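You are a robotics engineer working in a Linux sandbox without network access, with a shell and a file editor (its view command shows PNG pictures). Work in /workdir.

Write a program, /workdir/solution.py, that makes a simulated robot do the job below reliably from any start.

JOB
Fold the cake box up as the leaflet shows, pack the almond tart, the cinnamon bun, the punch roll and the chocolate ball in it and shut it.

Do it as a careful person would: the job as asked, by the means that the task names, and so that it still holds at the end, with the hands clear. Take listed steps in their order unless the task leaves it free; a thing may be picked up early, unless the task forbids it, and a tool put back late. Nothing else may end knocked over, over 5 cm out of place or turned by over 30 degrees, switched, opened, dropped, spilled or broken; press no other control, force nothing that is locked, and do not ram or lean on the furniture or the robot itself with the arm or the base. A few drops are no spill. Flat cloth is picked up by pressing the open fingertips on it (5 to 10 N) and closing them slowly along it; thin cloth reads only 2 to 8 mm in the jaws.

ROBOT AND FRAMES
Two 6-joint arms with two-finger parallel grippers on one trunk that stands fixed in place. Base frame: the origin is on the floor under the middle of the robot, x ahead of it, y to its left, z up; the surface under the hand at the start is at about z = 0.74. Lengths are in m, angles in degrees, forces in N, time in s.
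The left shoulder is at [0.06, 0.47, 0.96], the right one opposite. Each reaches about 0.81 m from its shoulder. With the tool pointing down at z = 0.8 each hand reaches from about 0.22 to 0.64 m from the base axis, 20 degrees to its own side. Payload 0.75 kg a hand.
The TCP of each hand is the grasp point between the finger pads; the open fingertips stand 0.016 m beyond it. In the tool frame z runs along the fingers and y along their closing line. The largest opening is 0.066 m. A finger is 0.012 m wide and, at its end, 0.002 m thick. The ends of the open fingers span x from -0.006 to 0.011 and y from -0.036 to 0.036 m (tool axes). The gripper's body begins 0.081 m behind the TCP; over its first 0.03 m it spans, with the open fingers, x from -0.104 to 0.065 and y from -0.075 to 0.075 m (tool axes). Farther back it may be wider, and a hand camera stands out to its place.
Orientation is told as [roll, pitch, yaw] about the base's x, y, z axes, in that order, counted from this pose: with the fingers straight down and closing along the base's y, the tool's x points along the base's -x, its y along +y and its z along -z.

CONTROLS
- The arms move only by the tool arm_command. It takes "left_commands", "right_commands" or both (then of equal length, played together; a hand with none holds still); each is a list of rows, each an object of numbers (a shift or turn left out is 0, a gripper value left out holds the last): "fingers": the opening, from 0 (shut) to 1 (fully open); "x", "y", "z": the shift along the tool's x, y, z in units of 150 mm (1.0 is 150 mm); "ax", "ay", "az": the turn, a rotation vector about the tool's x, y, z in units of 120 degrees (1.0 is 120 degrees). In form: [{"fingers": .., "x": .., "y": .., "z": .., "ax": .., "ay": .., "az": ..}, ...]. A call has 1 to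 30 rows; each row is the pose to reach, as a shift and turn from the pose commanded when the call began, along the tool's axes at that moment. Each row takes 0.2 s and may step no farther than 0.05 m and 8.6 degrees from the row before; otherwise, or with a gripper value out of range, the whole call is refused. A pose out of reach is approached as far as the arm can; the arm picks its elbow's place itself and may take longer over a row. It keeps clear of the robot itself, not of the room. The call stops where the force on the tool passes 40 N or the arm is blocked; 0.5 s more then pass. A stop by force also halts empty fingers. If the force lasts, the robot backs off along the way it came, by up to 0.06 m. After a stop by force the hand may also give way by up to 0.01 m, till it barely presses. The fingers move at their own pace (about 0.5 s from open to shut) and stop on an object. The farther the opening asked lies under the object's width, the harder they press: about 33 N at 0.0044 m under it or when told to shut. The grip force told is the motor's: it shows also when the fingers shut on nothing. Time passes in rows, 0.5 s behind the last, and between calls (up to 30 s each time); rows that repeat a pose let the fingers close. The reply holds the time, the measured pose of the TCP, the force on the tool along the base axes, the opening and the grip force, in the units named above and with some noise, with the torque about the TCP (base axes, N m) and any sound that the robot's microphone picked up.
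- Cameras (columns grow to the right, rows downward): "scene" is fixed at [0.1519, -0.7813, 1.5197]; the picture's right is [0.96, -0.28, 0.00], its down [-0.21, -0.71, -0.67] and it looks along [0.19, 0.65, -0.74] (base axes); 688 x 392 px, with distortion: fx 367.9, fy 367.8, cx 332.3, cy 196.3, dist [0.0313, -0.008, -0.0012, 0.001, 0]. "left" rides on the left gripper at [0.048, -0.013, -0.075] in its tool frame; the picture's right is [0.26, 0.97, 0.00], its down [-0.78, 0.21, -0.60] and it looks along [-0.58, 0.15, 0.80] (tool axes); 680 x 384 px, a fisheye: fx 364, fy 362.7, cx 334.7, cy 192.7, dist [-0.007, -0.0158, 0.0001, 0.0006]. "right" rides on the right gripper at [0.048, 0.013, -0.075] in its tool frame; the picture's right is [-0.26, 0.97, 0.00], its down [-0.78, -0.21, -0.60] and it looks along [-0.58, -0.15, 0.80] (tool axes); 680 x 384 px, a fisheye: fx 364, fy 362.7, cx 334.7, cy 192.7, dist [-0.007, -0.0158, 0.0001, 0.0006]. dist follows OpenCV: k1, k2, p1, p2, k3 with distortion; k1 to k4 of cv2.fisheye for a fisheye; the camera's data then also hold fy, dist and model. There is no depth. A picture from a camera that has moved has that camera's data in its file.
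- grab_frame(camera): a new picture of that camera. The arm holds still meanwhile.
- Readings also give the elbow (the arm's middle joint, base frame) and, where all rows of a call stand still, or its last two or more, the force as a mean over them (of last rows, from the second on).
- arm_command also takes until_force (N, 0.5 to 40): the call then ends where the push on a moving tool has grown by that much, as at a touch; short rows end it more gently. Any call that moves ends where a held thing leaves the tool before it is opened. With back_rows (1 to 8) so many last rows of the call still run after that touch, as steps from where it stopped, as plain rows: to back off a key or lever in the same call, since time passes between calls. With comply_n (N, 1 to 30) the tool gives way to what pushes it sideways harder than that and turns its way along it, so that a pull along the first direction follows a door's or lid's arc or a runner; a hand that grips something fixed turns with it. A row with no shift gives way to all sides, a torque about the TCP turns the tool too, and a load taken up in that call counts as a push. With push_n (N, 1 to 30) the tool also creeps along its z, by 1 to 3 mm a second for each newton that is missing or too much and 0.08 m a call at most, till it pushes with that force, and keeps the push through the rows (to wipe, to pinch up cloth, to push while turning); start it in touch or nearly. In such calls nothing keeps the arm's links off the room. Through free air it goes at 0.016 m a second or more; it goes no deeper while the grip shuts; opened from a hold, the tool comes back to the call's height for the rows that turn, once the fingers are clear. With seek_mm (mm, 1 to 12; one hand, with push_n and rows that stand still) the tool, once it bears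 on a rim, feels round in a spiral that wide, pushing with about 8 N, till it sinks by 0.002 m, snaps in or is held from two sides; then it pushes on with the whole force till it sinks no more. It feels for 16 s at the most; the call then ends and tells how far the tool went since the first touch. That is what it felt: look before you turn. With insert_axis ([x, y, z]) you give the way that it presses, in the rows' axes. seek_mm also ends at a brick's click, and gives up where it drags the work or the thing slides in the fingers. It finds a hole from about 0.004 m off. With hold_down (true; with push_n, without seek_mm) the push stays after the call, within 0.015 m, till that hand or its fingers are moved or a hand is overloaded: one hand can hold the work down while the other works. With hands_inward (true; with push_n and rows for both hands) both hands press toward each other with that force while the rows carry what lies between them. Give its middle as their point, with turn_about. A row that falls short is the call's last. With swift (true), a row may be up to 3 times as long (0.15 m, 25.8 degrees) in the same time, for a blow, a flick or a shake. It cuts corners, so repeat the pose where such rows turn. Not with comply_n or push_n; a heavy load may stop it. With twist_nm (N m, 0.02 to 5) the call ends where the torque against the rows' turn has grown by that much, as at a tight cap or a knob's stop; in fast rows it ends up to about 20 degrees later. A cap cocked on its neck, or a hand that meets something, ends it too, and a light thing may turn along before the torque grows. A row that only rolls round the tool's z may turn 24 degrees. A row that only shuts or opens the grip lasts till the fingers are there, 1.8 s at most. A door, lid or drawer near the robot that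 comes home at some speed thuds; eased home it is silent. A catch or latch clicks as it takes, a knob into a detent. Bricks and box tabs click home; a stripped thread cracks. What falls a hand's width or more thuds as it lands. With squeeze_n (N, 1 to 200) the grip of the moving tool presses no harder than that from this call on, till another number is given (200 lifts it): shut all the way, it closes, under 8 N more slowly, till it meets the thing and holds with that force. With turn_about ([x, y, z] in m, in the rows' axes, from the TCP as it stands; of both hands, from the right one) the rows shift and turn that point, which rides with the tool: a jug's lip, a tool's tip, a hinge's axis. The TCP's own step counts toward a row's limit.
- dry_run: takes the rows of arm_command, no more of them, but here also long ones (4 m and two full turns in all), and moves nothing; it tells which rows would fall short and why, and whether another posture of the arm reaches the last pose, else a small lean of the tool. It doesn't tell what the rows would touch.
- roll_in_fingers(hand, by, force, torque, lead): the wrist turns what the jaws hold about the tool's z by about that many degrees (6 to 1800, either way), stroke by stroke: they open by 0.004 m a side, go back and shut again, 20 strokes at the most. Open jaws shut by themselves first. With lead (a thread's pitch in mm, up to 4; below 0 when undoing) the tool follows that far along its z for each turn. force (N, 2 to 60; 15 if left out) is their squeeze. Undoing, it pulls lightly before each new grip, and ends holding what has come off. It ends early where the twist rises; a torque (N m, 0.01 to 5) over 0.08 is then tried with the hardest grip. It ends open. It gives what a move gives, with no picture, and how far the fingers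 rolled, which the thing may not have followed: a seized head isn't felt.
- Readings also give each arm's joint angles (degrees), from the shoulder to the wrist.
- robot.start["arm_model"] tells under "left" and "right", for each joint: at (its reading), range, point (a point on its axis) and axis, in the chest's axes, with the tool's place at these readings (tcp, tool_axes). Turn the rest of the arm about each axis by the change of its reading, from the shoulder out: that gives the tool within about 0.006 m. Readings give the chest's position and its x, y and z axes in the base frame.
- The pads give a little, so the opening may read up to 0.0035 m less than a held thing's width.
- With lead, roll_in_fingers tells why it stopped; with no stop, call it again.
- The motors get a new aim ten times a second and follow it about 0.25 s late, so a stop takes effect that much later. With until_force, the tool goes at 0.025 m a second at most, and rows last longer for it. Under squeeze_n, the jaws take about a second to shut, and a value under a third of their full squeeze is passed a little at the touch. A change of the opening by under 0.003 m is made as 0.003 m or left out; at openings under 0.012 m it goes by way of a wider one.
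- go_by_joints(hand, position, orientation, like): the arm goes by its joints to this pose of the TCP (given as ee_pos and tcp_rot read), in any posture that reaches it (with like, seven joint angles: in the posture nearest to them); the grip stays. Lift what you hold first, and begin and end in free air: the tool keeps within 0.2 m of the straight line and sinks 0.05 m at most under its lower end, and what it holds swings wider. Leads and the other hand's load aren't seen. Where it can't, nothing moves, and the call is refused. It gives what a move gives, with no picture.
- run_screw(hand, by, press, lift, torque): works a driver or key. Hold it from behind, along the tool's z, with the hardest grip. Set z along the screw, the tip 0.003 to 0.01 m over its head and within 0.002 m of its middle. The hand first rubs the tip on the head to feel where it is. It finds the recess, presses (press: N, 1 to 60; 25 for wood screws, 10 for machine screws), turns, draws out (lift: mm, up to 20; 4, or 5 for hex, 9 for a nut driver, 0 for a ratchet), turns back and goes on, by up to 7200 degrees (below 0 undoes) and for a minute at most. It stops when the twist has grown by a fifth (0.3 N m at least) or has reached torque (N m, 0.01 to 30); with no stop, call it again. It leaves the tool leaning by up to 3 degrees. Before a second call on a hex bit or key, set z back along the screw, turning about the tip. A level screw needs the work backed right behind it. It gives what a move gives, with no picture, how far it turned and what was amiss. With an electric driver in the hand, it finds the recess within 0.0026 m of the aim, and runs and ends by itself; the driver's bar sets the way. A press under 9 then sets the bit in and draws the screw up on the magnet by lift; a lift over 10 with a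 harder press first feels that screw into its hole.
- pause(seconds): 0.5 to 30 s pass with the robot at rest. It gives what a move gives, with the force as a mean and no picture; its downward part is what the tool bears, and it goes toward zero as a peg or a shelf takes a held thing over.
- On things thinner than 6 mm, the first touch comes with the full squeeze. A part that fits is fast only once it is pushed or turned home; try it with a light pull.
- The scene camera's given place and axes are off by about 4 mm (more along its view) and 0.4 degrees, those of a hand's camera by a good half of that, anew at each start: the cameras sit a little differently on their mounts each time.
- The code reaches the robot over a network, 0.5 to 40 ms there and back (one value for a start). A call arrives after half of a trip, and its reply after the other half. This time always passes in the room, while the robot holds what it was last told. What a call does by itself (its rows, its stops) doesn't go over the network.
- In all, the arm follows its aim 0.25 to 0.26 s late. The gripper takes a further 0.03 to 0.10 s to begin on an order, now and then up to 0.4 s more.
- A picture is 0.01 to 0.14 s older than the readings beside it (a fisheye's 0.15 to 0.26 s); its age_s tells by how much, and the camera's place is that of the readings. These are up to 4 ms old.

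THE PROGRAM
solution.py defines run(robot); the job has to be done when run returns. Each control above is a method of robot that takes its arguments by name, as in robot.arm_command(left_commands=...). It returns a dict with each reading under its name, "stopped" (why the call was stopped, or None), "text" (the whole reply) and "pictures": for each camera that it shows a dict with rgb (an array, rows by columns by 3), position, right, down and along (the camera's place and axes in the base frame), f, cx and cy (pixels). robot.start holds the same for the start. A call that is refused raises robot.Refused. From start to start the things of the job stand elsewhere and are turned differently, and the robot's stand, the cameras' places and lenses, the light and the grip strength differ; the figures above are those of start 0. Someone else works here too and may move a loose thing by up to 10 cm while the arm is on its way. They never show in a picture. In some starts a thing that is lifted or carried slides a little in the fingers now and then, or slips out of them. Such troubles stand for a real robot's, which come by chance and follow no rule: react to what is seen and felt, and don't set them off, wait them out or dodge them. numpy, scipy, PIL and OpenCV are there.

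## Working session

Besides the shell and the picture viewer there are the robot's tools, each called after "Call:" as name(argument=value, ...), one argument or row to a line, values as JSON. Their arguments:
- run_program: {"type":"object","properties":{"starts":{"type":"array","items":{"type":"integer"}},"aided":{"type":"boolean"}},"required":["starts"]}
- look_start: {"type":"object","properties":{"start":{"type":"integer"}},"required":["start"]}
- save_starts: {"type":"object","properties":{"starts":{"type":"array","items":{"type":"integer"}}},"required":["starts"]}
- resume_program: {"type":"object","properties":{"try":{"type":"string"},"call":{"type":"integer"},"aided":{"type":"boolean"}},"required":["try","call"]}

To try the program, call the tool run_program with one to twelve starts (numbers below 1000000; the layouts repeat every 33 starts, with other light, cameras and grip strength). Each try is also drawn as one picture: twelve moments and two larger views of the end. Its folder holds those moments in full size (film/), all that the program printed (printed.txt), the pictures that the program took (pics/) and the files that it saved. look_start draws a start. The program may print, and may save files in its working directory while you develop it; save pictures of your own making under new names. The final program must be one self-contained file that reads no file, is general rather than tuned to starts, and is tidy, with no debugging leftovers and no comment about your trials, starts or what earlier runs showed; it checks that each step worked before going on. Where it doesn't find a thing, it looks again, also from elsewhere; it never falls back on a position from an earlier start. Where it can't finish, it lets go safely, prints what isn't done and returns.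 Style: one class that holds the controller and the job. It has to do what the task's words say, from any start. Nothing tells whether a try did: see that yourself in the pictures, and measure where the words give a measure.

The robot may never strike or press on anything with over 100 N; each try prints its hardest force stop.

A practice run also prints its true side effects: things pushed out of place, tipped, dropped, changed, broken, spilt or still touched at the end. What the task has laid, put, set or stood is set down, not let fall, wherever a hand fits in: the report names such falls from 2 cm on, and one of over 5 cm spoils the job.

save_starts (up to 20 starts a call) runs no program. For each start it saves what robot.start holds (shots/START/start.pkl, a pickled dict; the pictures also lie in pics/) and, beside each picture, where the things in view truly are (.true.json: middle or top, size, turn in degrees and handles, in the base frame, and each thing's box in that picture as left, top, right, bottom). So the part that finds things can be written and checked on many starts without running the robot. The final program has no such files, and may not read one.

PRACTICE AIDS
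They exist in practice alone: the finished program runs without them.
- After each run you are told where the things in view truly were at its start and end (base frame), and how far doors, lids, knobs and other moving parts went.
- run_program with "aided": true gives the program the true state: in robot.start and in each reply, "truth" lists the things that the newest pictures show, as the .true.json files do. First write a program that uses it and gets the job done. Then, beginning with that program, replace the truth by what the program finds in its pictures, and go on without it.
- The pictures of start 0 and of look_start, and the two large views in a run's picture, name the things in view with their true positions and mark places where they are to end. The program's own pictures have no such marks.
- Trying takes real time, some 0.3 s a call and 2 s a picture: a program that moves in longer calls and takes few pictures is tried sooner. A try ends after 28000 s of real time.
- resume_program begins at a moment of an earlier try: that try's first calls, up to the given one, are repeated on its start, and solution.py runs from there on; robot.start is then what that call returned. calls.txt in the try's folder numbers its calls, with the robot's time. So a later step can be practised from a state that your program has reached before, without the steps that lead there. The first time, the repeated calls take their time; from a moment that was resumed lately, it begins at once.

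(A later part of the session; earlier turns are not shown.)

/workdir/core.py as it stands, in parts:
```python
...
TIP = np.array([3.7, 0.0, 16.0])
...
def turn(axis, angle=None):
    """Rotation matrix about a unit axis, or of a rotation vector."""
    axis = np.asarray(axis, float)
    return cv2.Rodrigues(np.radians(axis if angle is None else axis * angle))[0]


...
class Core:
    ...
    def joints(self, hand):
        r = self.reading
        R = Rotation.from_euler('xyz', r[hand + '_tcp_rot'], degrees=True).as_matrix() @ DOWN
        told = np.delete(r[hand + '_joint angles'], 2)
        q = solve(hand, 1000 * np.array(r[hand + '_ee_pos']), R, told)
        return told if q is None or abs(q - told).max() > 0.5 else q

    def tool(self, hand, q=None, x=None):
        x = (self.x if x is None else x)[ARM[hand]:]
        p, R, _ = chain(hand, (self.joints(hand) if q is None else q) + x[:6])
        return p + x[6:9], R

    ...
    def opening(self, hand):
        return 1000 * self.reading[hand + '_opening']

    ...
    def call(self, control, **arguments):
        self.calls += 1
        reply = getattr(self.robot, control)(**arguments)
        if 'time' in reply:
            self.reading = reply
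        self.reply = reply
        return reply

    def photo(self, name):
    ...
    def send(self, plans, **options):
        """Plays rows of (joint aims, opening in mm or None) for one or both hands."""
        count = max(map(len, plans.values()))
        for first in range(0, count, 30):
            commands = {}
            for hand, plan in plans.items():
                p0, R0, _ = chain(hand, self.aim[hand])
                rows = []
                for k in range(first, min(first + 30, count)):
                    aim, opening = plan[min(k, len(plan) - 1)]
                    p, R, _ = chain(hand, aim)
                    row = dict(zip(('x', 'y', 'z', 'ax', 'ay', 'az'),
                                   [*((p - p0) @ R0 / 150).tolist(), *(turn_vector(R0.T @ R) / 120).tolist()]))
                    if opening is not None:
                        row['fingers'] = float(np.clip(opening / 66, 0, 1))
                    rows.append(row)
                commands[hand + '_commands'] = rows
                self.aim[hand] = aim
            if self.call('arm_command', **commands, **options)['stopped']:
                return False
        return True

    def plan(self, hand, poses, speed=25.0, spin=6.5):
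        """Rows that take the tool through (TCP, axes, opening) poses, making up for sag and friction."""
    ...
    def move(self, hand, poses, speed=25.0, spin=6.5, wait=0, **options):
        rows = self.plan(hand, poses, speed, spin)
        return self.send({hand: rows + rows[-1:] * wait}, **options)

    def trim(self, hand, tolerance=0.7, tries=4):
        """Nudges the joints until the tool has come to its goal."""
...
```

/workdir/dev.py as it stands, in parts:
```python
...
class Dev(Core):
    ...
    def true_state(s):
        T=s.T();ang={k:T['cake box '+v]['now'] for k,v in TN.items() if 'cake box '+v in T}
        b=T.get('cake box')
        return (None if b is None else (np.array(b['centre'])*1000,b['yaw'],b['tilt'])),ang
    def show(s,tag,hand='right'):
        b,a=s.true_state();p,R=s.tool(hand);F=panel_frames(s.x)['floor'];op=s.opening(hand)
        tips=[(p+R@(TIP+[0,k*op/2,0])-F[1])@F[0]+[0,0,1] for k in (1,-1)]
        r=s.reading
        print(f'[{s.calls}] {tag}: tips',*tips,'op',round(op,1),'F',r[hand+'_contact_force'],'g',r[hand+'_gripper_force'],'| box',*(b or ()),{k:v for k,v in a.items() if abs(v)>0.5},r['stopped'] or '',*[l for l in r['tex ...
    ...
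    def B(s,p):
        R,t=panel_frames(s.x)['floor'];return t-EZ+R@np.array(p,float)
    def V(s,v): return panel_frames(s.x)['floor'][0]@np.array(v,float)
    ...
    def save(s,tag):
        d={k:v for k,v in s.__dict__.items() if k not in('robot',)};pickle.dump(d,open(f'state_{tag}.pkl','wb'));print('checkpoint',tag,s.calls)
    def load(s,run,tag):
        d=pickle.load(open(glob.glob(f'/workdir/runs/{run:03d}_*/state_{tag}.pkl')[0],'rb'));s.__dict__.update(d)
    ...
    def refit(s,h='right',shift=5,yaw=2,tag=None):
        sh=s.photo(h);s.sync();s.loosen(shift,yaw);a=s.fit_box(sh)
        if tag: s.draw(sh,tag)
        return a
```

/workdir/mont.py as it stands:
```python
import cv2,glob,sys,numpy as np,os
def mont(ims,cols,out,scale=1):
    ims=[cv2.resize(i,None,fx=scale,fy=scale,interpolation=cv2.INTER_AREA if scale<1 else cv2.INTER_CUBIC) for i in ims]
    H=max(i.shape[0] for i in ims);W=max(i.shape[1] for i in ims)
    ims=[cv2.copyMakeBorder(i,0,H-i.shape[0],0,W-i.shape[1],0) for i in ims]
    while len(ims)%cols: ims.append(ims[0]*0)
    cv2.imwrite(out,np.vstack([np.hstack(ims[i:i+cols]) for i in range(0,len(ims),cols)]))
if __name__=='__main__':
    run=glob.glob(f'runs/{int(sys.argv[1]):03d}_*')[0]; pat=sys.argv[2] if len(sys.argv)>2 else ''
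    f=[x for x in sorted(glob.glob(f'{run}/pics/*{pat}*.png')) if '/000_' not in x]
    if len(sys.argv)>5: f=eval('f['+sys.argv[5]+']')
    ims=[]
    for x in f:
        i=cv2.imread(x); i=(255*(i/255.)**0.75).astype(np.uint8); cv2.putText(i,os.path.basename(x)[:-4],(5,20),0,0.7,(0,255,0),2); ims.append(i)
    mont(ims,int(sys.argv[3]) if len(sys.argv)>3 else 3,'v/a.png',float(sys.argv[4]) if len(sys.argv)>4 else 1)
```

Call:
resume_program(
  try="008_start12",
  call=30,
  aided=true,
)

```text
start 12: the program ran to its end; ended at 75 s after 34 calls; force stops 0; side effects: cake box is still touched; cake box right side is still touched; picture: runs/013_start12/film.png
truly, at the start (base frame, m): cake box middle [0.43, -0.204, 0.741], turned 166.0 degrees; almond tart middle [0.461, 0.078, 0.752], turned -9.0 degrees; cake box inside top [0.43, -0.205, 0.742], turned 166.0 degrees; cinnamon bun middle [0.375, 0.073, 0.753], turned 63.0 degrees; punch roll middle [0.327, 0.167, 0.752], turned -82.0 degrees; chocolate ball middle [0.531, 0.148, 0.756], turned -118.0 degrees; cake box right side middle [0.324, -0.177, 0.741], turned to -0.0 degrees (shut 90.0, open 0.0); cake box front wall middle [0.457, -0.094, 0.741], turned to -0.0 degrees (shut 90.0, open 0.0); cake box right front ear middle [0.351, -0.067, 0.741], turned to -0.0 degrees (shut 90.0, open 0.0); cake box back wall middle [0.403, -0.314, 0.741], turned to -0.0 degrees (shut 90.0, open 0.0); cake box right back ear middle [0.297, -0.287, 0.741], turned to 0.0 degrees (shut 90.0, open 0.0); cake box wall top middle [0.464, -0.066, 0.741], turned to -0.0 degrees (shut 90.0, open 0.0); cake box left side middle [0.536, -0.23, 0.741], turned to -0.0 degrees (shut 90.0, open 0.0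); cake box inner wall middle [0.471, -0.039, 0.741], turned to -0.0 degrees (shut 90.0, open 0.0); cake box left front ear middle [0.563, -0.119, 0.741], turned to -0.0 degrees (shut 90.0, open 0.0); cake box left back ear middle [0.509, -0.339, 0.741], turned to 0.0 degrees (shut 90.0, open 0.0)
truly, at the end (base frame, m): cake box middle [0.462, -0.192, 0.741], turned 165.0 degrees; almond tart middle [0.461, 0.078, 0.752], turned -9.0 degrees; cake box inside top [0.462, -0.193, 0.742], turned 165.0 degrees; cinnamon bun middle [0.375, 0.073, 0.753], turned 63.0 degrees; punch roll middle [0.327, 0.167, 0.752], turned -82.0 degrees; chocolate ball middle [0.531, 0.148, 0.756], turned -118.0 degrees; cake box right side middle [0.356, -0.165, 0.745], turned to 8.3 degrees (shut 90.0, open 0.0); cake box right back ear middle [0.329, -0.274, 0.745], turned to 0.1 degrees (shut 90.0, open 0.0); cake box right front ear middle [0.385, -0.054, 0.745], turned to 0.1 degrees (shut 90.0, open 0.0); cake box front wall middle [0.491, -0.082, 0.741], turned to 0.1 degrees (shut 90.0, open 0.0); cake box back wall middle [0.434, -0.302, 0.741], turned to 0.0 degrees (shut 90.0, open 0.0); cake box wall top middle [0.498, -0.055, 0.741], turned to -0.0 degrees (shut 90.0, open 0.0); cake box inner wall middle [0.505, -0.028, 0.741], turned to -0.0 degrees (shut 90.0, open 0.0); cake box left side middle [0.568, -0.22, 0.741], turned to 0.0 degrees (shut 90.0, open 0.0); cake box right lid wing middle [0.308, -0.386, 0.741], turned to 0.0 degrees (shut 90.0, open 0.0); cake box left back ear middle [0.54, -0.328, 0.741], turned to 0.0 degrees (shut 90.0, open 0.0)
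truly, parts that move: cake box right side turns from 90 (shut) to 0 (open) degrees: -0 at the start, -0 to 8.3 on the way, 8.3 at the end; cake box front wall turns from 90 (shut) to 0 (open) degrees: -0 at the start, -0 to 0.1 on the way, 0.1 at the end; cake box right front ear turns from 90 (shut) to 0 (open) degrees: -0 at the start, -0 to 0.1 on the way, 0.1 at the end; cake box back wall turns from 90 (shut) to 0 (open) degrees: -0 at the start, -0 to 0.2 on the way, 0 at the end; cake box right back ear turns from 90 (shut) to 0 (open) degrees: 0 at the start, 0 to 0.1 on the way, 0.1 at the end; cake box wall top turns from 90 (shut) to 0 (open) degrees: -0 at the start, -0 to -0 on the way, -0 at the end; cake box left side turns from 90 (shut) to 0 (open) degrees: -0 at the start, -0 to 0.1 on the way, 0 at the end; cake box inner wall turns from 90 (shut) to 0 (open) degrees: -0 at the start, -0 to -0 on the way, -0 at the end
ueeze: tips [135.4  -2.3   1.3] [72.1 -2.5  3.3] op 63.4 F [-6.7, -4.3, 17.1] g 4.0 | box [ 430. -202.  741.] 166.0 0 {} 
[38] roll 14: tips [122.1  -3.   14.7] [76.3 -3.1  3.6] op 47.1 F [-3.8, -2.7, 5.9] g 0.1 | box [ 428. -201.  741.] 167.0 0 {} 
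[39] open: tips [136.4  -4.9  19.3] [72.4 -5.   3.8] op 65.8 F [4.9, 4.2, 1.3] g 0.1 | box [ 432. -200.  741.] 167.0 0 {} 
[40] back: tips [140.3   0.5  10.2] [74.3  0.5 10. ] op 66.0 F [5.3, 5.3, -4.4] g 0.0 | box [ 431. -202.  741.] 167.0 0 {} 
[43] down: tips [137.4   0.4   1.6] [71.9  1.   3.4] op 65.6 F [-2.5, -3.8, 18.2] g 0.1 | box [ 431. -202.  741.] 167.0 0 {} 
[44] squeeze: tips [133.2  -1.    1.4] [72.3 -0.6  3.3] op 60.9 F [-7.9, -7.4, 15.6] g 2.5 | box [ 433. -201.  741.] 167.0 0 {} 
[45] roll 25: tips [115.6  -1.5  19.9] [81.4 -1.2  4.1] op 37.6 F [-5.4, -3.7, 4.0] g 0.1 | box [ 433. -199.  741.] 167.0 0 {} 
[46] open: tips [134.2  -4.8  31.6] [75.5 -4.6  3.9] op 64.9 F [4.4, 3.3, 2.1] g 0.1 | box [ 439. -197.  741.] 167.0 0 {} 
[47] back: tips [139.   -0.9  10.1] [73.4 -0.5  9.7] op 65.6 F [5.3, 3.9, -4.0] g 0.1 | box [ 440. -199.  741.] 167.0 0 {} 
[50] down: tips [137.5  -3.    1.4] [72.3 -2.4  3.3] op 65.2 F [-8.8, -9.5, 17.4] g 0.1 | box [ 444. -197.  741.] 166.0 0 {} 
[51] squeeze: tips [132.4  -3.2   1.5] [72.7 -3.5  3.5] op 59.7 F [-7.3, -4.8, 13.0] g 3.3 | box [ 443. -196.  741.] 166.0 0 {} 
[52] roll 35: tips [111.1  -0.4  25.3] [82.3 -0.4  5.1] op 35.2 F [-6.5, -4.3, 2.4] g 0.1 | box [ 443. -196.  741.] 167.0 0 {'side+': 3.2} 
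[53] open: tips [128.7  -3.7  41.9] [75.4 -3.4  4.1] op 65.3 F [4.5, 2.9, 1.8] g 0.1 | box [ 449. -194.  741.] 166.0 0 {'side+': 3.2} 
[54] back: tips [139.8   0.   10.5] [73.8  0.3 10.3] op 66.0 F [6.3, 4.4, -3.8] g 0.1 | box [ 449. -195.  741.] 166.0 0 {'side+': 3.2} 
[57] down: tips [138.4  -1.    1.4] [72.5 -1.   3.4] op 65.9 F [-7.2, -8.3, 15.4] g 0.0 | box [ 452. -194.  741.] 166.0 0 {'side+': 3.2} 
[58] squeeze: tips [132.9  -1.7   1.2] [74.3 -1.9  3.2] op 58.6 F [-6.5, -6.6, 13.4] g 5.5 | box [ 452. -193.  741.] 166.0 0 {'side+': 3.2} 
[59] roll 40: tips [108.   -0.7  27.4] [82.  -0.8  5.5] op 34.0 F [-4.3, -1.6, 2.7] g 0.1 | box [ 456. -193.  741.] 166.0 0 {'side+': 8.3} 
checkpoint up 62
[63] open: tips [123.7  -3.4  45.9] [74.2 -3.6  4.1] op 64.8 F [6.5, 3.0, 2.5] g 0.0 | box [ 462. -192.  741.] 165.0 0 {'side+': 8.3} 
[64] later: tips [123.7  -3.4  45.9] [74.  -3.7  4.1] op 64.9 F [6.1, 4.2, 1.9] g 0.0 | box [ 462. -192.  741.] 165.0 0 {'side+': 8.3}
```

```bash
cd /workdir; cat runs/013_start12/printed.txt
```

```text
[35] near: tips [138.4   1.    6.1] [72.4  1.   7.8] op 66.0 F [-0.4, 0.1, -4.2] g 0.1 | box [ 430. -204.  741.] 166.0 0 {} 
[36] down: tips [136.9  -1.2   1.5] [71.  -1.   3.5] op 66.0 F [-6.5, -7.5, 17.9] g 0.0 | box [ 430. -204.  741.] 166.0 0 {} 
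[37] squeeze: tips [135.4  -2.3   1.3] [72.1 -2.5  3.3] op 63.4 F [-6.7, -4.3, 17.1] g 4.0 | box [ 430. -202.  741.] 166.0 0 {} 
[38] roll 14: tips [122.1  -3.   14.7] [76.3 -3.1  3.6] op 47.1 F [-3.8, -2.7, 5.9] g 0.1 | box [ 428. -201.  741.] 167.0 0 {} 
[39] open: tips [136.4  -4.9  19.3] [72.4 -5.   3.8] op 65.8 F [4.9, 4.2, 1.3] g 0.1 | box [ 432. -200.  741.] 167.0 0 {} 
[40] back: tips [140.3   0.5  10.2] [74.3  0.5 10. ] op 66.0 F [5.3, 5.3, -4.4] g 0.0 | box [ 431. -202.  741.] 167.0 0 {} 
[43] down: tips [137.4   0.4   1.6] [71.9  1.   3.4] op 65.6 F [-2.5, -3.8, 18.2] g 0.1 | box [ 431. -202.  741.] 167.0 0 {} 
[44] squeeze: tips [133.2  -1.    1.4] [72.3 -0.6  3.3] op 60.9 F [-7.9, -7.4, 15.6] g 2.5 | box [ 433. -201.  741.] 167.0 0 {} 
[45] roll 25: tips [115.6  -1.5  19.9] [81.4 -1.2  4.1] op 37.6 F [-5.4, -3.7, 4.0] g 0.1 | box [ 433. -199.  741.] 167.0 0 {} 
[46] open: tips [134.2  -4.8  31.6] [75.5 -4.6  3.9] op 64.9 F [4.4, 3.3, 2.1] g 0.1 | box [ 439. -197.  741.] 167.0 0 {} 
[47] back: tips [139.   -0.9  10.1] [73.4 -0.5  9.7] op 65.6 F [5.3, 3.9, -4.0] g 0.1 | box [ 440. -199.  741.] 167.0 0 {} 
[50] down: tips [137.5  -3.    1.4] [72.3 -2.4  3.3] op 65.2 F [-8.8, -9.5, 17.4] g 0.1 | box [ 444. -197.  741.] 166.0 0 {} 
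[51] squeeze: tips [132.4  -3.2   1.5] [72.7 -3.5  3.5] op 59.7 F [-7.3, -4.8, 13.0] g 3.3 | box [ 443. -196.  741.] 166.0 0 {} 
[52] roll 35: tips [111.1  -0.4  25.3] [82.3 -0.4  5.1] op 35.2 F [-6.5, -4.3, 2.4] g 0.1 | box [ 443. -196.  741.] 167.0 0 {'side+': 3.2} 
[53] open: tips [128.7  -3.7  41.9] [75.4 -3.4  4.1] op 65.3 F [4.5, 2.9, 1.8] g 0.1 | box [ 449. -194.  741.] 166.0 0 {'side+': 3.2} 
[54] back: tips [139.8   0.   10.5] [73.8  0.3 10.3] op 66.0 F [6.3, 4.4, -3.8] g 0.1 | box [ 449. -195.  741.] 166.0 0 {'side+': 3.2} 
[57] down: tips [138.4  -1.    1.4] [72.5 -1.   3.4] op 65.9 F [-7.2, -8.3, 15.4] g 0.0 | box [ 452. -194.  741.] 166.0 0 {'side+': 3.2} 
[58] squeeze: tips [132.9  -1.7   1.2] [74.3 -1.9  3.2] op 58.6 F [-6.5, -6.6, 13.4] g 5.5 | box [ 452. -193.  741.] 166.0 0 {'side+': 3.2} 
[59] roll 40: tips [108.   -0.7  27.4] [82.  -0.8  5.5] op 34.0 F [-4.3, -1.6, 2.7] g 0.1 | box [ 456. -193.  741.] 166.0 0 {'side+': 8.3} 
checkpoint up 62
[63] open: tips [123.7  -3.4  45.9] [74.2 -3.6  4.1] op 64.8 F [6.5, 3.0, 2.5] g 0.0 | box [ 462. -192.  741.] 165.0 0 {'side+': 8.3} 
[64] later: tips [123.7  -3.4  45.9] [74.  -3.7  4.1] op 64.9 F [6.1, 4.2, 1.9] g 0.0 | box [ 462. -192.  741.] 165.0 0 {'side+': 8.3} 
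```

```bash
cd /workdir; cat > solution.py <<'E'
import sys;sys.path.insert(0,'/workdir')
from dev import *
def run(robot):
    s=Dev(robot);s.load(8,'low');h='right'
    R=s.tool(h,s.goal[h])[1];sg=np.sign(R[:,1]@s.V([1,0,0]))
    def pose(X,z,roll,op,cmd=None):
        Rr=turn(s.V([0,-1,0]),roll)@R
        return s.B([X,0,z])-Rr@(TIP+[0,-sg*op/2,0]),Rr,op if cmd is None else cmd
    roll0,z=-1.4,-5
    s.move(h,[pose(73,8,roll0,66)]);s.trim(h);s.show('near')
    s.move(h,[pose(73,z,roll0,66)],wait=1);s.show('down')
    s.move(h,[pose(73,z,roll0,61,59)],wait=3);s.show('squeeze')
    s.move(h,[pose(73,z,3,61,59)],wait=1);s.show('roll 3')
    s.move(h,[pose(73,z,3,61,0)],wait=1,squeeze_n=4);s.show('force');s.save('force')
    for a in (6,9,12,16,20,25,30,35,40,45):
        op=s.opening(h)
        s.move(h,[pose(73,z-a/15,a,op,0)],spin=5,wait=1);s.show(f'roll {a}')
        if op<50: break
    s.photo('scene');s.photo(h);s.save('up')
    s.move(h,[pose(73,8,a,66)],wait=2);s.show('open')
    s.call('pause',seconds=5);s.show('later')
E
```

```text
(no output)
```

Call:
resume_program(
  try="008_start12",
  call=30,
  aided=true,
)

```text
start 12: the program ran to its end; ended at 58 s after 20 calls; force stops 0; side effects: none; picture: runs/014_start12/film.png
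truly, at the start (base frame, m): cake box middle [0.43, -0.204, 0.741], turned 166.0 degrees; almond tart middle [0.461, 0.078, 0.752], turned -9.0 degrees; cake box inside top [0.43, -0.205, 0.742], turned 166.0 degrees; cinnamon bun middle [0.375, 0.073, 0.753], turned 63.0 degrees; punch roll middle [0.327, 0.167, 0.752], turned -82.0 degrees; chocolate ball middle [0.531, 0.148, 0.756], turned -118.0 degrees; cake box right side middle [0.324, -0.177, 0.741], turned to -0.0 degrees (shut 90.0, open 0.0); cake box front wall middle [0.457, -0.094, 0.741], turned to -0.0 degrees (shut 90.0, open 0.0); cake box right front ear middle [0.351, -0.067, 0.741], turned to -0.0 degrees (shut 90.0, open 0.0); cake box back wall middle [0.403, -0.314, 0.741], turned to -0.0 degrees (shut 90.0, open 0.0); cake box right back ear middle [0.297, -0.287, 0.741], turned to 0.0 degrees (shut 90.0, open 0.0); cake box wall top middle [0.464, -0.066, 0.741], turned to -0.0 degrees (shut 90.0, open 0.0); cake box left side middle [0.536, -0.23, 0.741], turned to -0.0 degrees (shut 90.0, open 0.0); cake box inner wall middle [0.471, -0.039, 0.741], turned to -0.0 degrees (shut 90.0, open 0.0); cake box left front ear middle [0.563, -0.119, 0.741], turned to -0.0 degrees (shut 90.0, open 0.0); cake box left back ear middle [0.509, -0.339, 0.741], turned to 0.0 degrees (shut 90.0, open 0.0)
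truly, at the end (base frame, m): cake box middle [0.434, -0.2, 0.741], turned 166.0 degrees; almond tart middle [0.461, 0.078, 0.752], turned -9.0 degrees; cake box inside top [0.434, -0.201, 0.742], turned 166.0 degrees; cinnamon bun middle [0.375, 0.073, 0.753], turned 63.0 degrees; punch roll middle [0.327, 0.167, 0.752], turned -82.0 degrees; chocolate ball middle [0.531, 0.148, 0.756], turned -118.0 degrees; cake box right side middle [0.328, -0.174, 0.743], turned to 3.3 degrees (shut 90.0, open 0.0); cake box right front ear middle [0.356, -0.063, 0.743], turned to 0.0 degrees (shut 90.0, open 0.0); cake box right back ear middle [0.301, -0.283, 0.743], turned to 0.0 degrees (shut 90.0, open 0.0); cake box front wall middle [0.462, -0.09, 0.741], turned to 0.0 degrees (shut 90.0, open 0.0); cake box back wall middle [0.407, -0.31, 0.741], turned to -0.0 degrees (shut 90.0, open 0.0); cake box wall top middle [0.468, -0.063, 0.741], turned to -0.0 degrees (shut 90.0, open 0.0); cake box inner wall middle [0.475, -0.036, 0.741], turned to 0.0 degrees (shut 90.0, open 0.0); cake box left side middle [0.541, -0.227, 0.741], turned to 0.0 degrees (shut 90.0, open 0.0); cake box right lid wing middle [0.282, -0.396, 0.741], turned to 0.0 degrees (shut 90.0, open 0.0); cake box left front ear middle [0.568, -0.116, 0.741], turned to 0.0 degrees (shut 90.0, open 0.0)
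truly, parts that move: cake box right side turns from 90 (shut) to 0 (open) degrees: -0 at the start, -0 to 16 on the way, 3.3 at the end; cake box front wall turns from 90 (shut) to 0 (open) degrees: -0 at the start, -0 to -0 on the way, 0 at the end; cake box right front ear turns from 90 (shut) to 0 (open) degrees: -0 at the start, -0 to -0 on the way, 0 at the end; cake box back wall turns from 90 (shut) to 0 (open) degrees: -0 at the start, -0 to -0 on the way, -0 at the end; cake box right back ear turns from 90 (shut) to 0 (open) degrees: 0 at the start, 0 to 0 on the way, 0 at the end; cake box wall top turns from 90 (shut) to 0 (open) degrees: -0 at the start, -0 to -0 on the way, -0 at the end; cake box left side turns from 90 (shut) to 0 (open) degrees: -0 at the start, -0 to -0 on the way, 0 at the end; cake box inner wall turns from 90 (shut) to 0 (open) degrees: -0 at the start, -0 to -0 on the way, 0 at the end
[35] near: tips [138.6  -0.5   6.2] [72.7 -1.   7.9] op 66.0 F [4.1, 4.6, -4.4] g 0.0 | box [ 430. -204.  741.] 166.0 0 {} 
[36] down: tips [137.8  -1.7   1.5] [71.9 -1.7  3.5] op 65.9 F [-8.9, -11.0, 22.1] g 0.1 | box [ 430. -204.  741.] 166.0 0 {} 
[37] squeeze: tips [134.5  -3.    1.5] [73.4 -3.2  3.2] op 61.1 F [-9.7, -6.7, 19.9] g 6.6 | box [ 431. -203.  741.] 166.0 0 {} 
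[38] roll 3: tips [134.   -3.5   6.3] [73.2 -3.7  3.5] op 60.9 F [-8.8, -6.4, 17.4] g 6.5 | box [ 431. -202.  741.] 166.0 0 {'side+': 5.4} 
[39] force: tips [133.5  -3.9   6.5] [72.5 -4.2  3.4] op 61.1 F [-8.3, -5.2, 18.5] g 3.9 | box [ 432. -202.  741.] 166.0 0 {'side+': 5.7} 
checkpoint force 39
[40] roll 6: tips [133.2  -4.1   9.4] [72.6 -4.3  3.2] op 60.9 F [-7.6, -5.7, 18.1] g 3.6 | box [ 432. -202.  741.] 166.0 0 {'side+': 9.1} 
[41] roll 9: tips [132.7  -4.1  12.4] [72.7 -4.4  3.3] op 60.7 F [-9.0, -6.8, 18.9] g 2.6 | box [ 432. -202.  741.] 166.0 0 {'side+': 12.5} 
[42] roll 12: tips [131.8  -3.9  15.4] [72.5 -4.2  3.2] op 60.5 F [-9.0, -7.1, 19.4] g 3.3 | box [ 432. -202.  741.] 166.0 0 {'side+': 16.0} 
[43] roll 16: tips [126.   -4.2  18.5] [73.1 -4.4  3.6] op 55.0 F [-5.9, -5.3, 15.3] g 0.1 | box [ 432. -201.  741.] 166.0 0 {'side+': 3.3} 
[44] roll 20: tips [112.3  -4.7  16.7] [76.2 -4.8  3.8] op 38.4 F [0.8, -1.5, 7.7] g 0.1 | box [ 430. -200.  741.] 166.0 0 {'side+': 3.3} 
[45] roll 25: tips [95.1 -4.5 10.3] [81.  -4.6  3.7] op 15.5 F [-3.1, -2.2, 9.2] g 0.0 | box [ 427. -199.  741.] 167.0 0 {'side+': 3.3} 
checkpoint up 48
[49] open: tips [132.9  -1.1  35.7] [73.2 -0.8  7.6] op 66.0 F [5.5, 3.9, -5.0] g 0.1 | box [ 434. -200.  741.] 166.0 0 {'side+': 3.3} 
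[50] later: tips [132.9  -1.1  35.7] [73.2 -0.8  7.6] op 66.0 F [6.5, 3.9, -5.2] g 0.0 | box [ 434. -200.  741.] 166.0 0 {'side+': 3.3}
```

```bash
cd /workdir; head -8 runs/014_start12/printed.txt
```

```text
[35] near: tips [138.6  -0.5   6.2] [72.7 -1.   7.9] op 66.0 F [4.1, 4.6, -4.4] g 0.0 | box [ 430. -204.  741.] 166.0 0 {} 
[36] down: tips [137.8  -1.7   1.5] [71.9 -1.7  3.5] op 65.9 F [-8.9, -11.0, 22.1] g 0.1 | box [ 430. -204.  741.] 166.0 0 {} 
[37] squeeze: tips [134.5  -3.    1.5] [73.4 -3.2  3.2] op 61.1 F [-9.7, -6.7, 19.9] g 6.6 | box [ 431. -203.  741.] 166.0 0 {} 
[38] roll 3: tips [134.   -3.5   6.3] [73.2 -3.7  3.5] op 60.9 F [-8.8, -6.4, 17.4] g 6.5 | box [ 431. -202.  741.] 166.0 0 {'side+': 5.4} 
[39] force: tips [133.5  -3.9   6.5] [72.5 -4.2  3.4] op 61.1 F [-8.3, -5.2, 18.5] g 3.9 | box [ 432. -202.  741.] 166.0 0 {'side+': 5.7} 
checkpoint force 39
[40] roll 6: tips [133.2  -4.1   9.4] [72.6 -4.3  3.2] op 60.9 F [-7.6, -5.7, 18.1] g 3.6 | box [ 432. -202.  741.] 166.0 0 {'side+': 9.1} 
[41] roll 9: tips [132.7  -4.1  12.4] [72.7 -4.4  3.3] op 60.7 F [-9.0, -6.8, 18.9] g 2.6 | box [ 432. -202.  741.] 166.0 0 {'side+': 12.5} 
```

```bash
cd /workdir; cat > solution.py <<'E'
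import sys;sys.path.insert(0,'/workdir')
from dev import *
def run(robot):
    s=Dev(robot);s.load(14,'up');h='right'
    R=turn(s.V([0,1,0]),25)@s.tool(h,s.goal[h])[1];sg=np.sign(R[:,1]@s.V([1,0,0]))
    def pose(X,z,roll,op,cmd=None):
        Rr=turn(s.V([0,-1,0]),roll)@R
        return s.B([X,0,z])-Rr@(TIP+[0,-sg*op/2,0]),Rr,op if cmd is None else cmd
    roll0,z=-1.0,-5
    s.move(h,[pose(73,30,25,66)],wait=2,squeeze_n=200)
    for k in range(3):
        s.move(h,[pose(73,30,roll0,66)],squeeze_n=200);s.refit();
        s.move(h,[pose(73,8,roll0,66)]);s.trim(h);s.show('near')
        s.move(h,[pose(73,z,roll0,66)],wait=1);s.show('down')
        a=s.true_state()[1]['side+'];op=9+52*np.cos(np.radians(a))
        s.move(h,[pose(73,z,roll0,op,op-2)],wait=3);s.show('squeeze')
        s.move(h,[pose(73,z,3,op,0)],wait=1,squeeze_n=6);s.show('force')
        for a in (8,14,20,26,32,38,44):
            op=s.opening(h)
            s.move(h,[pose(73,z-a/15,a,op,0)],spin=6,wait=1);s.show(f'roll {a}')
            if s.reading[h+'_gripper_force']<1 or a==44: break
        s.save(f'up{k}')
        s.move(h,[pose(73,8,a,66)],wait=2);s.show('open')
    s.photo('scene');s.photo(h)
    s.call('pause',seconds=5);s.show('later')
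E
```

```text
(no output)
```

Call:
resume_program(
  try="014_start12",
  call=48,
  aided=true,
)

```text
start 12: the program ran to its end; ended at 98 s after 43 calls; force stops 1, the hardest at 40 N; side effects: none; picture: runs/015_start12/film.png
truly, at the start (base frame, m): cake box middle [0.43, -0.204, 0.741], turned 166.0 degrees; almond tart middle [0.461, 0.078, 0.752], turned -9.0 degrees; cake box inside top [0.43, -0.205, 0.742], turned 166.0 degrees; cinnamon bun middle [0.375, 0.073, 0.753], turned 63.0 degrees; punch roll middle [0.327, 0.167, 0.752], turned -82.0 degrees; chocolate ball middle [0.531, 0.148, 0.756], turned -118.0 degrees; cake box right side middle [0.324, -0.177, 0.741], turned to -0.0 degrees (shut 90.0, open 0.0); cake box front wall middle [0.457, -0.094, 0.741], turned to -0.0 degrees (shut 90.0, open 0.0); cake box right front ear middle [0.351, -0.067, 0.741], turned to -0.0 degrees (shut 90.0, open 0.0); cake box back wall middle [0.403, -0.314, 0.741], turned to -0.0 degrees (shut 90.0, open 0.0); cake box right back ear middle [0.297, -0.287, 0.741], turned to 0.0 degrees (shut 90.0, open 0.0); cake box wall top middle [0.464, -0.066, 0.741], turned to -0.0 degrees (shut 90.0, open 0.0); cake box left side middle [0.536, -0.23, 0.741], turned to -0.0 degrees (shut 90.0, open 0.0); cake box inner wall middle [0.471, -0.039, 0.741], turned to -0.0 degrees (shut 90.0, open 0.0); cake box left front ear middle [0.563, -0.119, 0.741], turned to -0.0 degrees (shut 90.0, open 0.0); cake box left back ear middle [0.509, -0.339, 0.741], turned to 0.0 degrees (shut 90.0, open 0.0)
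truly, at the end (base frame, m): cake box middle [0.446, -0.204, 0.741], turned 165.0 degrees; almond tart middle [0.461, 0.078, 0.752], turned -9.0 degrees; cake box inside top [0.446, -0.205, 0.742], turned 165.0 degrees; cinnamon bun middle [0.375, 0.073, 0.753], turned 63.0 degrees; punch roll middle [0.327, 0.167, 0.752], turned -82.0 degrees; chocolate ball middle [0.531, 0.148, 0.756], turned -118.0 degrees; cake box right side middle [0.341, -0.175, 0.743], turned to 3.4 degrees (shut 90.0, open 0.0); cake box right front ear middle [0.371, -0.065, 0.743], turned to 0.0 degrees (shut 90.0, open 0.0); cake box right back ear middle [0.311, -0.283, 0.743], turned to 0.0 degrees (shut 90.0, open 0.0); cake box front wall middle [0.476, -0.095, 0.741], turned to 0.0 degrees (shut 90.0, open 0.0); cake box back wall middle [0.416, -0.313, 0.741], turned to 0.0 degrees (shut 90.0, open 0.0); cake box wall top middle [0.484, -0.067, 0.741], turned to -0.0 degrees (shut 90.0, open 0.0); cake box inner wall middle [0.491, -0.04, 0.741], turned to 0.0 degrees (shut 90.0, open 0.0); cake box left side middle [0.552, -0.233, 0.741], turned to 0.0 degrees (shut 90.0, open 0.0); cake box right lid wing middle [0.289, -0.396, 0.741], turned to 0.0 degrees (shut 90.0, open 0.0); cake box left front ear middle [0.582, -0.123, 0.741], turned to 0.0 degrees (shut 90.0, open 0.0)
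truly, parts that move: cake box right side turns from 90 (shut) to 0 (open) degrees: -0 at the start, -0 to 16 on the way, 3.4 at the end; cake box front wall turns from 90 (shut) to 0 (open) degrees: -0 at the start, -0 to -0 on the way, 0 at the end; cake box right front ear turns from 90 (shut) to 0 (open) degrees: -0 at the start, -0 to -0 on the way, 0 at the end; cake box back wall turns from 90 (shut) to 0 (open) degrees: -0 at the start, -0 to -0 on the way, 0 at the end; cake box right back ear turns from 90 (shut) to 0 (open) degrees: 0 at the start, 0 to 0 on the way, 0 at the end; cake box wall top turns from 90 (shut) to 0 (open) degrees: -0 at the start, -0 to -0 on the way, -0 at the end; cake box left side turns from 90 (shut) to 0 (open) degrees: -0 at the start, -0 to -0 on the way, 0 at the end; cake box inner wall turns from 90 (shut) to 0 (open) degrees: -0 at the start, -0 to -0 on the way, 0 at the end
l passed its limit at 40 N (the readings are from after the stop); the commanded pose is now the measured one
[59] squeeze: tips [134.1  -1.7   2.1] [75.4 -2.   3.7] op 58.7 F [-1.3, -1.1, 1.1] g 0.0 | box [ 434. -199.  741.] 166.0 0 {'side+': 3.4} 
[60] force: tips [124.4  -2.9   7.4] [84.7 -3.4  5.5] op 39.7 F [0.4, 0.0, 1.9] g 0.1 | box [ 435. -200.  741.] 166.0 0 {'side+': 3.3} 
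[61] roll 8: tips [106.4  -1.9   8.7] [81.8 -2.   5.3] op 24.8 F [-4.9, -4.1, 3.4] g 0.1 | box [ 435. -200.  741.] 166.0 0 {'side+': 3.3} 
checkpoint up0 61
[62] open: tips [140.7  -0.7  26. ] [75.8 -1.  16.9] op 65.6 F [5.3, 4.3, -3.9] g 0.1 | box [ 436. -200.  741.] 166.0 0 {'side+': 3.3} 
[69] near: tips [139.    0.3   6.6] [73.5 -0.4  7.7] op 65.6 F [4.4, 3.4, -2.9] g 0.0 | box [ 436. -200.  741.] 166.0 0 {'side+': 3.3} 
[70] down: tips [137.5  -4.    5.5] [71.9 -4.8  7.6] op 65.6 F [0.7, -0.8, 3.9] g 0.1 | box [ 436. -200.  741.] 166.0 0 {'side+': 3.3} 
[71] squeeze: tips [133.8  -2.8   4.6] [75.2 -3.5  6.2] op 58.6 F [-2.2, -1.3, 2.1] g 0.2 | box [ 438. -201.  741.] 166.0 0 {'side+': 3.3} 
[72] force: tips [129.2   0.3   8.5] [83.5 -0.4  6.2] op 45.8 F [-5.3, -3.2, 3.0] g 0.3 | box [ 439. -201.  741.] 166.0 0 {'side+': 3.3} 
[73] roll 8: tips [111.8  -0.    9.9] [83.4 -0.5  6. ] op 28.7 F [-5.5, -5.0, 1.6] g 0.1 | box [ 439. -201.  741.] 166.0 0 {'side+': 3.3} 
checkpoint up1 73
[74] open: tips [140.2   2.4  27.4] [75.1  1.5 18.3] op 65.7 F [5.1, 3.8, -3.5] g 0.0 | box [ 439. -201.  741.] 166.0 0 {'side+': 3.3} 
[82] near: tips [138.9   2.1   6. ] [73.2  2.1  7.2] op 65.7 F [3.9, 4.4, -4.3] g 0.1 | box [ 439. -201.  741.] 166.0 0 {'side+': 3.3} 
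[83] down: tips [139.2  -0.7   3.5] [73.5 -1.4  5.3] op 65.7 F [-2.1, -3.9, 2.8] g 0.1 | box [ 439. -201.  741.] 166.0 0 {'side+': 3.3} 
[84] squeeze: tips [133.8   0.1   2.9] [75.1 -1.2  4.4] op 58.7 F [-5.3, -4.9, 2.3] g 0.1 | box [ 441. -202.  741.] 165.0 0 {'side+': 3.2} 
[85] force: tips [118.3  -1.5   7. ] [90.5 -2.1  5.5] op 27.9 F [-2.1, -0.1, 1.0] g 0.1 | box [ 444. -203.  741.] 165.0 0 {'side+': 3.4} 
[86] roll 8: tips [93.6  0.6  7.2] [80.   0.4  5.3] op 13.8 F [-5.6, -4.3, 2.6] g 0.1 | box [ 444. -203.  741.] 165.0 0 {'side+': 3.4} 
checkpoint up2 86
[87] open: tips [140.5   0.3  26.8] [75.1 -0.8 17.7] op 66.0 F [6.3, 4.9, -3.9] g 0.0 | box [ 446. -204.  741.] 165.0 0 {'side+': 3.4} 
[91] later: tips [140.5   0.3  26.8] [75.1 -0.8 17.7] op 66.0 F [6.7, 4.1, -3.9] g 0.0 | box [ 446. -204.  741.] 165.0 0 {'side+': 3.4}
```

```bash
cd /workdir; head -28 runs/015_start12/printed.txt
```

```text
[57] near: tips [138.7  -1.4   6.7] [72.7 -1.1  8.1] op 66.0 F [5.1, 4.1, -3.5] g 0.0 | box [ 433. -199.  741.] 166.0 0 {'side+': 3.3} 
[58] down: tips [137.9  -2.1   1.9] [72.2 -1.7  3.6] op 65.7 F [-0.4, 1.4, 3.6] g 0.0 | box [ 433. -199.  741.] 166.0 0 {'side+': 3.3} stopped in row 2 (right hand): the force on the tool passed its limit at 40 N (the readings are from after the stop); the commanded pose is now the measured one
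[59] squeeze: tips [134.1  -1.7   2.1] [75.4 -2.   3.7] op 58.7 F [-1.3, -1.1, 1.1] g 0.0 | box [ 434. -199.  741.] 166.0 0 {'side+': 3.4} 
[60] force: tips [124.4  -2.9   7.4] [84.7 -3.4  5.5] op 39.7 F [0.4, 0.0, 1.9] g 0.1 | box [ 435. -200.  741.] 166.0 0 {'side+': 3.3} 
[61] roll 8: tips [106.4  -1.9   8.7] [81.8 -2.   5.3] op 24.8 F [-4.9, -4.1, 3.4] g 0.1 | box [ 435. -200.  741.] 166.0 0 {'side+': 3.3} 
checkpoint up0 61
[62] open: tips [140.7  -0.7  26. ] [75.8 -1.  16.9] op 65.6 F [5.3, 4.3, -3.9] g 0.1 | box [ 436. -200.  741.] 166.0 0 {'side+': 3.3} 
[69] near: tips [139.    0.3   6.6] [73.5 -0.4  7.7] op 65.6 F [4.4, 3.4, -2.9] g 0.0 | box [ 436. -200.  741.] 166.0 0 {'side+': 3.3} 
[70] down: tips [137.5  -4.    5.5] [71.9 -4.8  7.6] op 65.6 F [0.7, -0.8, 3.9] g 0.1 | box [ 436. -200.  741.] 166.0 0 {'side+': 3.3} 
[71] squeeze: tips [133.8  -2.8   4.6] [75.2 -3.5  6.2] op 58.6 F [-2.2, -1.3, 2.1] g 0.2 | box [ 438. -201.  741.] 166.0 0 {'side+': 3.3} 
[72] force: tips [129.2   0.3   8.5] [83.5 -0.4  6.2] op 45.8 F [-5.3, -3.2, 3.0] g 0.3 | box [ 439. -201.  741.] 166.0 0 {'side+': 3.3} 
[73] roll 8: tips [111.8  -0.    9.9] [83.4 -0.5  6. ] op 28.7 F [-5.5, -5.0, 1.6] g 0.1 | box [ 439. -201.  741.] 166.0 0 {'side+': 3.3} 
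checkpoint up1 73
[74] open: tips [140.2   2.4  27.4] [75.1  1.5 18.3] op 65.7 F [5.1, 3.8, -3.5] g 0.0 | box [ 439. -201.  741.] 166.0 0 {'side+': 3.3} 
[82] near: tips [138.9   2.1   6. ] [73.2  2.1  7.2] op 65.7 F [3.9, 4.4, -4.3] g 0.1 | box [ 439. -201.  741.] 166.0 0 {'side+': 3.3} 
[83] down: tips [139.2  -0.7   3.5] [73.5 -1.4  5.3] op 65.7 F [-2.1, -3.9, 2.8] g 0.1 | box [ 439. -201.  741.] 166.0 0 {'side+': 3.3} 
[84] squeeze: tips [133.8   0.1   2.9] [75.1 -1.2  4.4] op 58.7 F [-5.3, -4.9, 2.3] g 0.1 | box [ 441. -202.  741.] 165.0 0 {'side+': 3.2} 
[85] force: tips [118.3  -1.5   7. ] [90.5 -2.1  5.5] op 27.9 F [-2.1, -0.1, 1.0] g 0.1 | box [ 444. -203.  741.] 165.0 0 {'side+': 3.4} 
[86] roll 8: tips [93.6  0.6  7.2] [80.   0.4  5.3] op 13.8 F [-5.6, -4.3, 2.6] g 0.1 | box [ 444. -203.  741.] 165.0 0 {'side+': 3.4} 
checkpoint up2 86
[87] open: tips [140.5   0.3  26.8] [75.1 -0.8 17.7] op 66.0 F [6.3, 4.9, -3.9] g 0.0 | box [ 446. -204.  741.] 165.0 0 {'side+': 3.4} 
[91] later: tips [140.5   0.3  26.8] [75.1 -0.8 17.7] op 66.0 F [6.7, 4.1, -3.9] g 0.0 | box [ 446. -204.  741.] 165.0 0 {'side+': 3.4} 
```

```bash
cd /workdir; python3 - <<'E'
s=open('core.py').read()
s=s.replace("""            if self.call('arm_command', **commands, **options)['stopped']:
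                return False
""","""            if self.call('arm_command', **commands, **options)['stopped']:
                for hand in plans:
                    self.aim[hand] = self.goal[hand] = self.joints(hand)
                return False
""")
open('core.py','w').write(s)
s=open('solution.py').read()
s=s.replace("s.move(h,[pose(73,z,roll0,66)],wait=1);s.show('down')","s.move(h,[pose(73,z,roll0,66)],wait=1,speed=3);s.show('down')")
open('solution.py','w').write(s)
E
```

```text
(no output)
```

Call:
resume_program(
  try="014_start12",
  call=48,
  aided=true,
)

```text
start 12: the program ran to its end; ended at 121 s after 60 calls; force stops 0; side effects: none; picture: runs/016_start12/film.png
truly, at the start (base frame, m): cake box middle [0.43, -0.204, 0.741], turned 166.0 degrees; almond tart middle [0.461, 0.078, 0.752], turned -9.0 degrees; cake box inside top [0.43, -0.205, 0.742], turned 166.0 degrees; cinnamon bun middle [0.375, 0.073, 0.753], turned 63.0 degrees; punch roll middle [0.327, 0.167, 0.752], turned -82.0 degrees; chocolate ball middle [0.531, 0.148, 0.756], turned -118.0 degrees; cake box right side middle [0.324, -0.177, 0.741], turned to -0.0 degrees (shut 90.0, open 0.0); cake box front wall middle [0.457, -0.094, 0.741], turned to -0.0 degrees (shut 90.0, open 0.0); cake box right front ear middle [0.351, -0.067, 0.741], turned to -0.0 degrees (shut 90.0, open 0.0); cake box back wall middle [0.403, -0.314, 0.741], turned to -0.0 degrees (shut 90.0, open 0.0); cake box right back ear middle [0.297, -0.287, 0.741], turned to 0.0 degrees (shut 90.0, open 0.0); cake box wall top middle [0.464, -0.066, 0.741], turned to -0.0 degrees (shut 90.0, open 0.0); cake box left side middle [0.536, -0.23, 0.741], turned to -0.0 degrees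 (shut 90.0, open 0.0); cake box inner wall middle [0.471, -0.039, 0.741], turned to -0.0 degrees (shut 90.0, open 0.0); cake box left front ear middle [0.563, -0.119, 0.741], turned to -0.0 degrees (shut 90.0, open 0.0); cake box left back ear middle [0.509, -0.339, 0.741], turned to 0.0 degrees (shut 90.0, open 0.0)
truly, at the end (base frame, m): cake box middle [0.464, -0.204, 0.741], turned 164.0 degrees; almond tart middle [0.461, 0.078, 0.752], turned -9.0 degrees; cake box inside top [0.464, -0.205, 0.742], turned 164.0 degrees; cinnamon bun middle [0.375, 0.073, 0.753], turned 63.0 degrees; punch roll middle [0.327, 0.167, 0.752], turned -82.0 degrees; chocolate ball middle [0.531, 0.148, 0.756], turned -118.0 degrees; cake box right side middle [0.361, -0.174, 0.752], turned to 25.8 degrees (shut 90.0, open 0.0); cake box right front ear middle [0.394, -0.064, 0.753], turned to 1.0 degrees (shut 90.0, open 0.0); cake box right back ear middle [0.331, -0.282, 0.752], turned to 0.4 degrees (shut 90.0, open 0.0); cake box front wall middle [0.496, -0.095, 0.741], turned to 0.5 degrees (shut 90.0, open 0.0); cake box back wall middle [0.433, -0.312, 0.741], turned to 0.0 degrees (shut 90.0, open 0.0); cake box wall top middle [0.503, -0.067, 0.741], turned to 0.1 degrees (shut 90.0, open 0.0); cake box inner wall middle [0.511, -0.041, 0.742], turned to 0.1 degrees (shut 90.0, open 0.0); cake box left side middle [0.57, -0.234, 0.741], turned to 0.3 degrees (shut 90.0, open 0.0); cake box right lid wing middle [0.305, -0.393, 0.741], turned to 1.1 degrees (shut 90.0, open 0.0); cake box left front ear middle [0.601, -0.124, 0.741], turned to 0.4 degrees (shut 90.0, open 0.0)
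truly, parts that move: cake box right side turns from 90 (shut) to 0 (open) degrees: -0 at the start, -0 to 62.1 on the way, 25.8 at the end; cake box front wall turns from 90 (shut) to 0 (open) degrees: -0 at the start, -0.4 to 0.7 on the way, 0.5 at the end; cake box right front ear turns from 90 (shut) to 0 (open) degrees: -0 at the start, -0 to 1 on the way, 1 at the end; cake box back wall turns from 90 (shut) to 0 (open) degrees: -0 at the start, -0.2 to 7.5 on the way, 0 at the end; cake box right back ear turns from 90 (shut) to 0 (open) degrees: 0 at the start, 0 to 0.4 on the way, 0.4 at the end; cake box wall top turns from 90 (shut) to 0 (open) degrees: -0 at the start, -0 to 0.1 on the way, 0.1 at the end; cake box left side turns from 90 (shut) to 0 (open) degrees: -0 at the start, -0 to 0.3 on the way, 0.3 at the end; cake box inner wall turns from 90 (shut) to 0 (open) degrees: -0 at the start, -0 to 0.1 on the way, 0.1 at the end
 54.4] [76.7 -1.6  8. ] op 66.0 F [7.7, 5.4, -5.3] g 0.0 | box [ 448. -202.  754.] 165.0 7 {'back': 1.1, 'side+': 27.7} 
[93] near: tips [138.6   4.8   6.2] [72.8  0.6  7.6] op 66.0 F [5.3, 4.2, -4.5] g 0.0 | box [ 462. -210.  741.] 163.0 0 {'front': 0.7, 'side+': 27.9, 'ear+': 1.0, 'wing+': 1.1} 
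[94] down: tips [138.8   4.    1.9] [73.6 -0.1  3.2] op 65.3 F [-4.4, -3.4, 19.9] g 0.0 | box [ 462. -210.  748.] 163.0 5 {'front': 0.7, 'back': 1.5, 'side+': 8.2, 'ear+': 1.0, 'wing+': 1.1} 
[95] squeeze: tips [130.7  -0.5   1.9] [73.  -4.6  3.2] op 57.8 F [-7.9, -6.8, 16.5] g 0.0 | box [ 464. -205.  748.] 163.0 5 {'front': 0.7, 'back': 1.4, 'side+': 8.0, 'ear+': 1.0, 'wing+': 1.1} 
[96] force: tips [122.7  -1.4   5.5] [75.  -5.1  3.5] op 47.9 F [-4.7, -4.2, 12.3] g 8.5 | box [ 463. -203.  743.] 164.0 2 {'front': 0.7, 'side+': 7.7, 'ear+': 1.0, 'wing+': 1.1} 
[97] roll 8: tips [121.7  -2.1  10.1] [74.4 -5.7  3.7] op 47.9 F [-9.7, -6.3, 17.7] g 6.5 | box [ 463. -203.  741.] 164.0 0 {'front': 0.7, 'side+': 11.5, 'ear+': 1.0, 'wing+': 1.1} 
[98] roll 14: tips [120.5  -1.7  15.5] [74.1 -5.3  4.1] op 47.9 F [-8.7, -4.9, 16.9] g 6.2 | box [ 464. -203.  741.] 164.0 0 {'front': 0.7, 'side+': 17.5, 'ear+': 1.0, 'wing+': 1.1} 
[99] roll 20: tips [118.9  -1.9  20.4] [74.1 -5.5  4.4] op 47.7 F [-8.3, -5.4, 16.9] g 6.8 | box [ 464. -203.  741.] 164.0 0 {'front': 0.7, 'side+': 23.3, 'ear+': 1.0, 'wing+': 1.1} 
[100] roll 26: tips [116.4  -2.3  25.7] [73.7 -5.9  4.8] op 47.7 F [-8.2, -4.3, 15.5] g 6.7 | box [ 464. -203.  741.] 164.0 0 {'front': 0.7, 'side+': 29.7, 'ear+': 1.0, 'wing+': 1.1} 
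[101] roll 32: tips [113.6  -2.1  30.3] [73.4 -5.6  5. ] op 47.7 F [-6.9, -4.6, 16.1] g 6.4 | box [ 464. -203.  741.] 164.0 0 {'front': 0.7, 'side+': 35.7, 'ear+': 1.0, 'wing+': 1.1} 
[102] roll 38: tips [110.4  -2.3  34.6] [73.1 -5.8  5.2] op 47.7 F [-6.3, -4.1, 16.3] g 6.9 | box [ 464. -203.  741.] 164.0 0 {'front': 0.7, 'side+': 41.7, 'ear+': 1.0, 'wing+': 1.1} 
[103] roll 44: tips [106.9  -2.2  38.5] [72.8 -5.7  5.3] op 47.7 F [-7.3, -4.3, 16.4] g 6.7 | box [ 464. -203.  741.] 164.0 0 {'front': 0.7, 'side+': 47.8, 'ear+': 1.0, 'wing+': 1.1} 
checkpoint up2 103
[104] open: tips [120.9   4.   56. ] [74.1 -0.3 10.1] op 65.7 F [8.0, 3.4, -6.0] g 0.1 | box [ 464. -204.  741.] 164.0 0 {'side+': 25.8, 'ear+': 1.0, 'wing+': 1.1} 
[108] later: tips [120.9   4.   56. ] [74.1 -0.3 10.1] op 65.7 F [8.1, 4.9, -3.9] g 0.1 | box [ 464. -204.  741.] 164.0 0 {'side+': 25.8, 'ear+': 1.0, 'wing+': 1.1}
```

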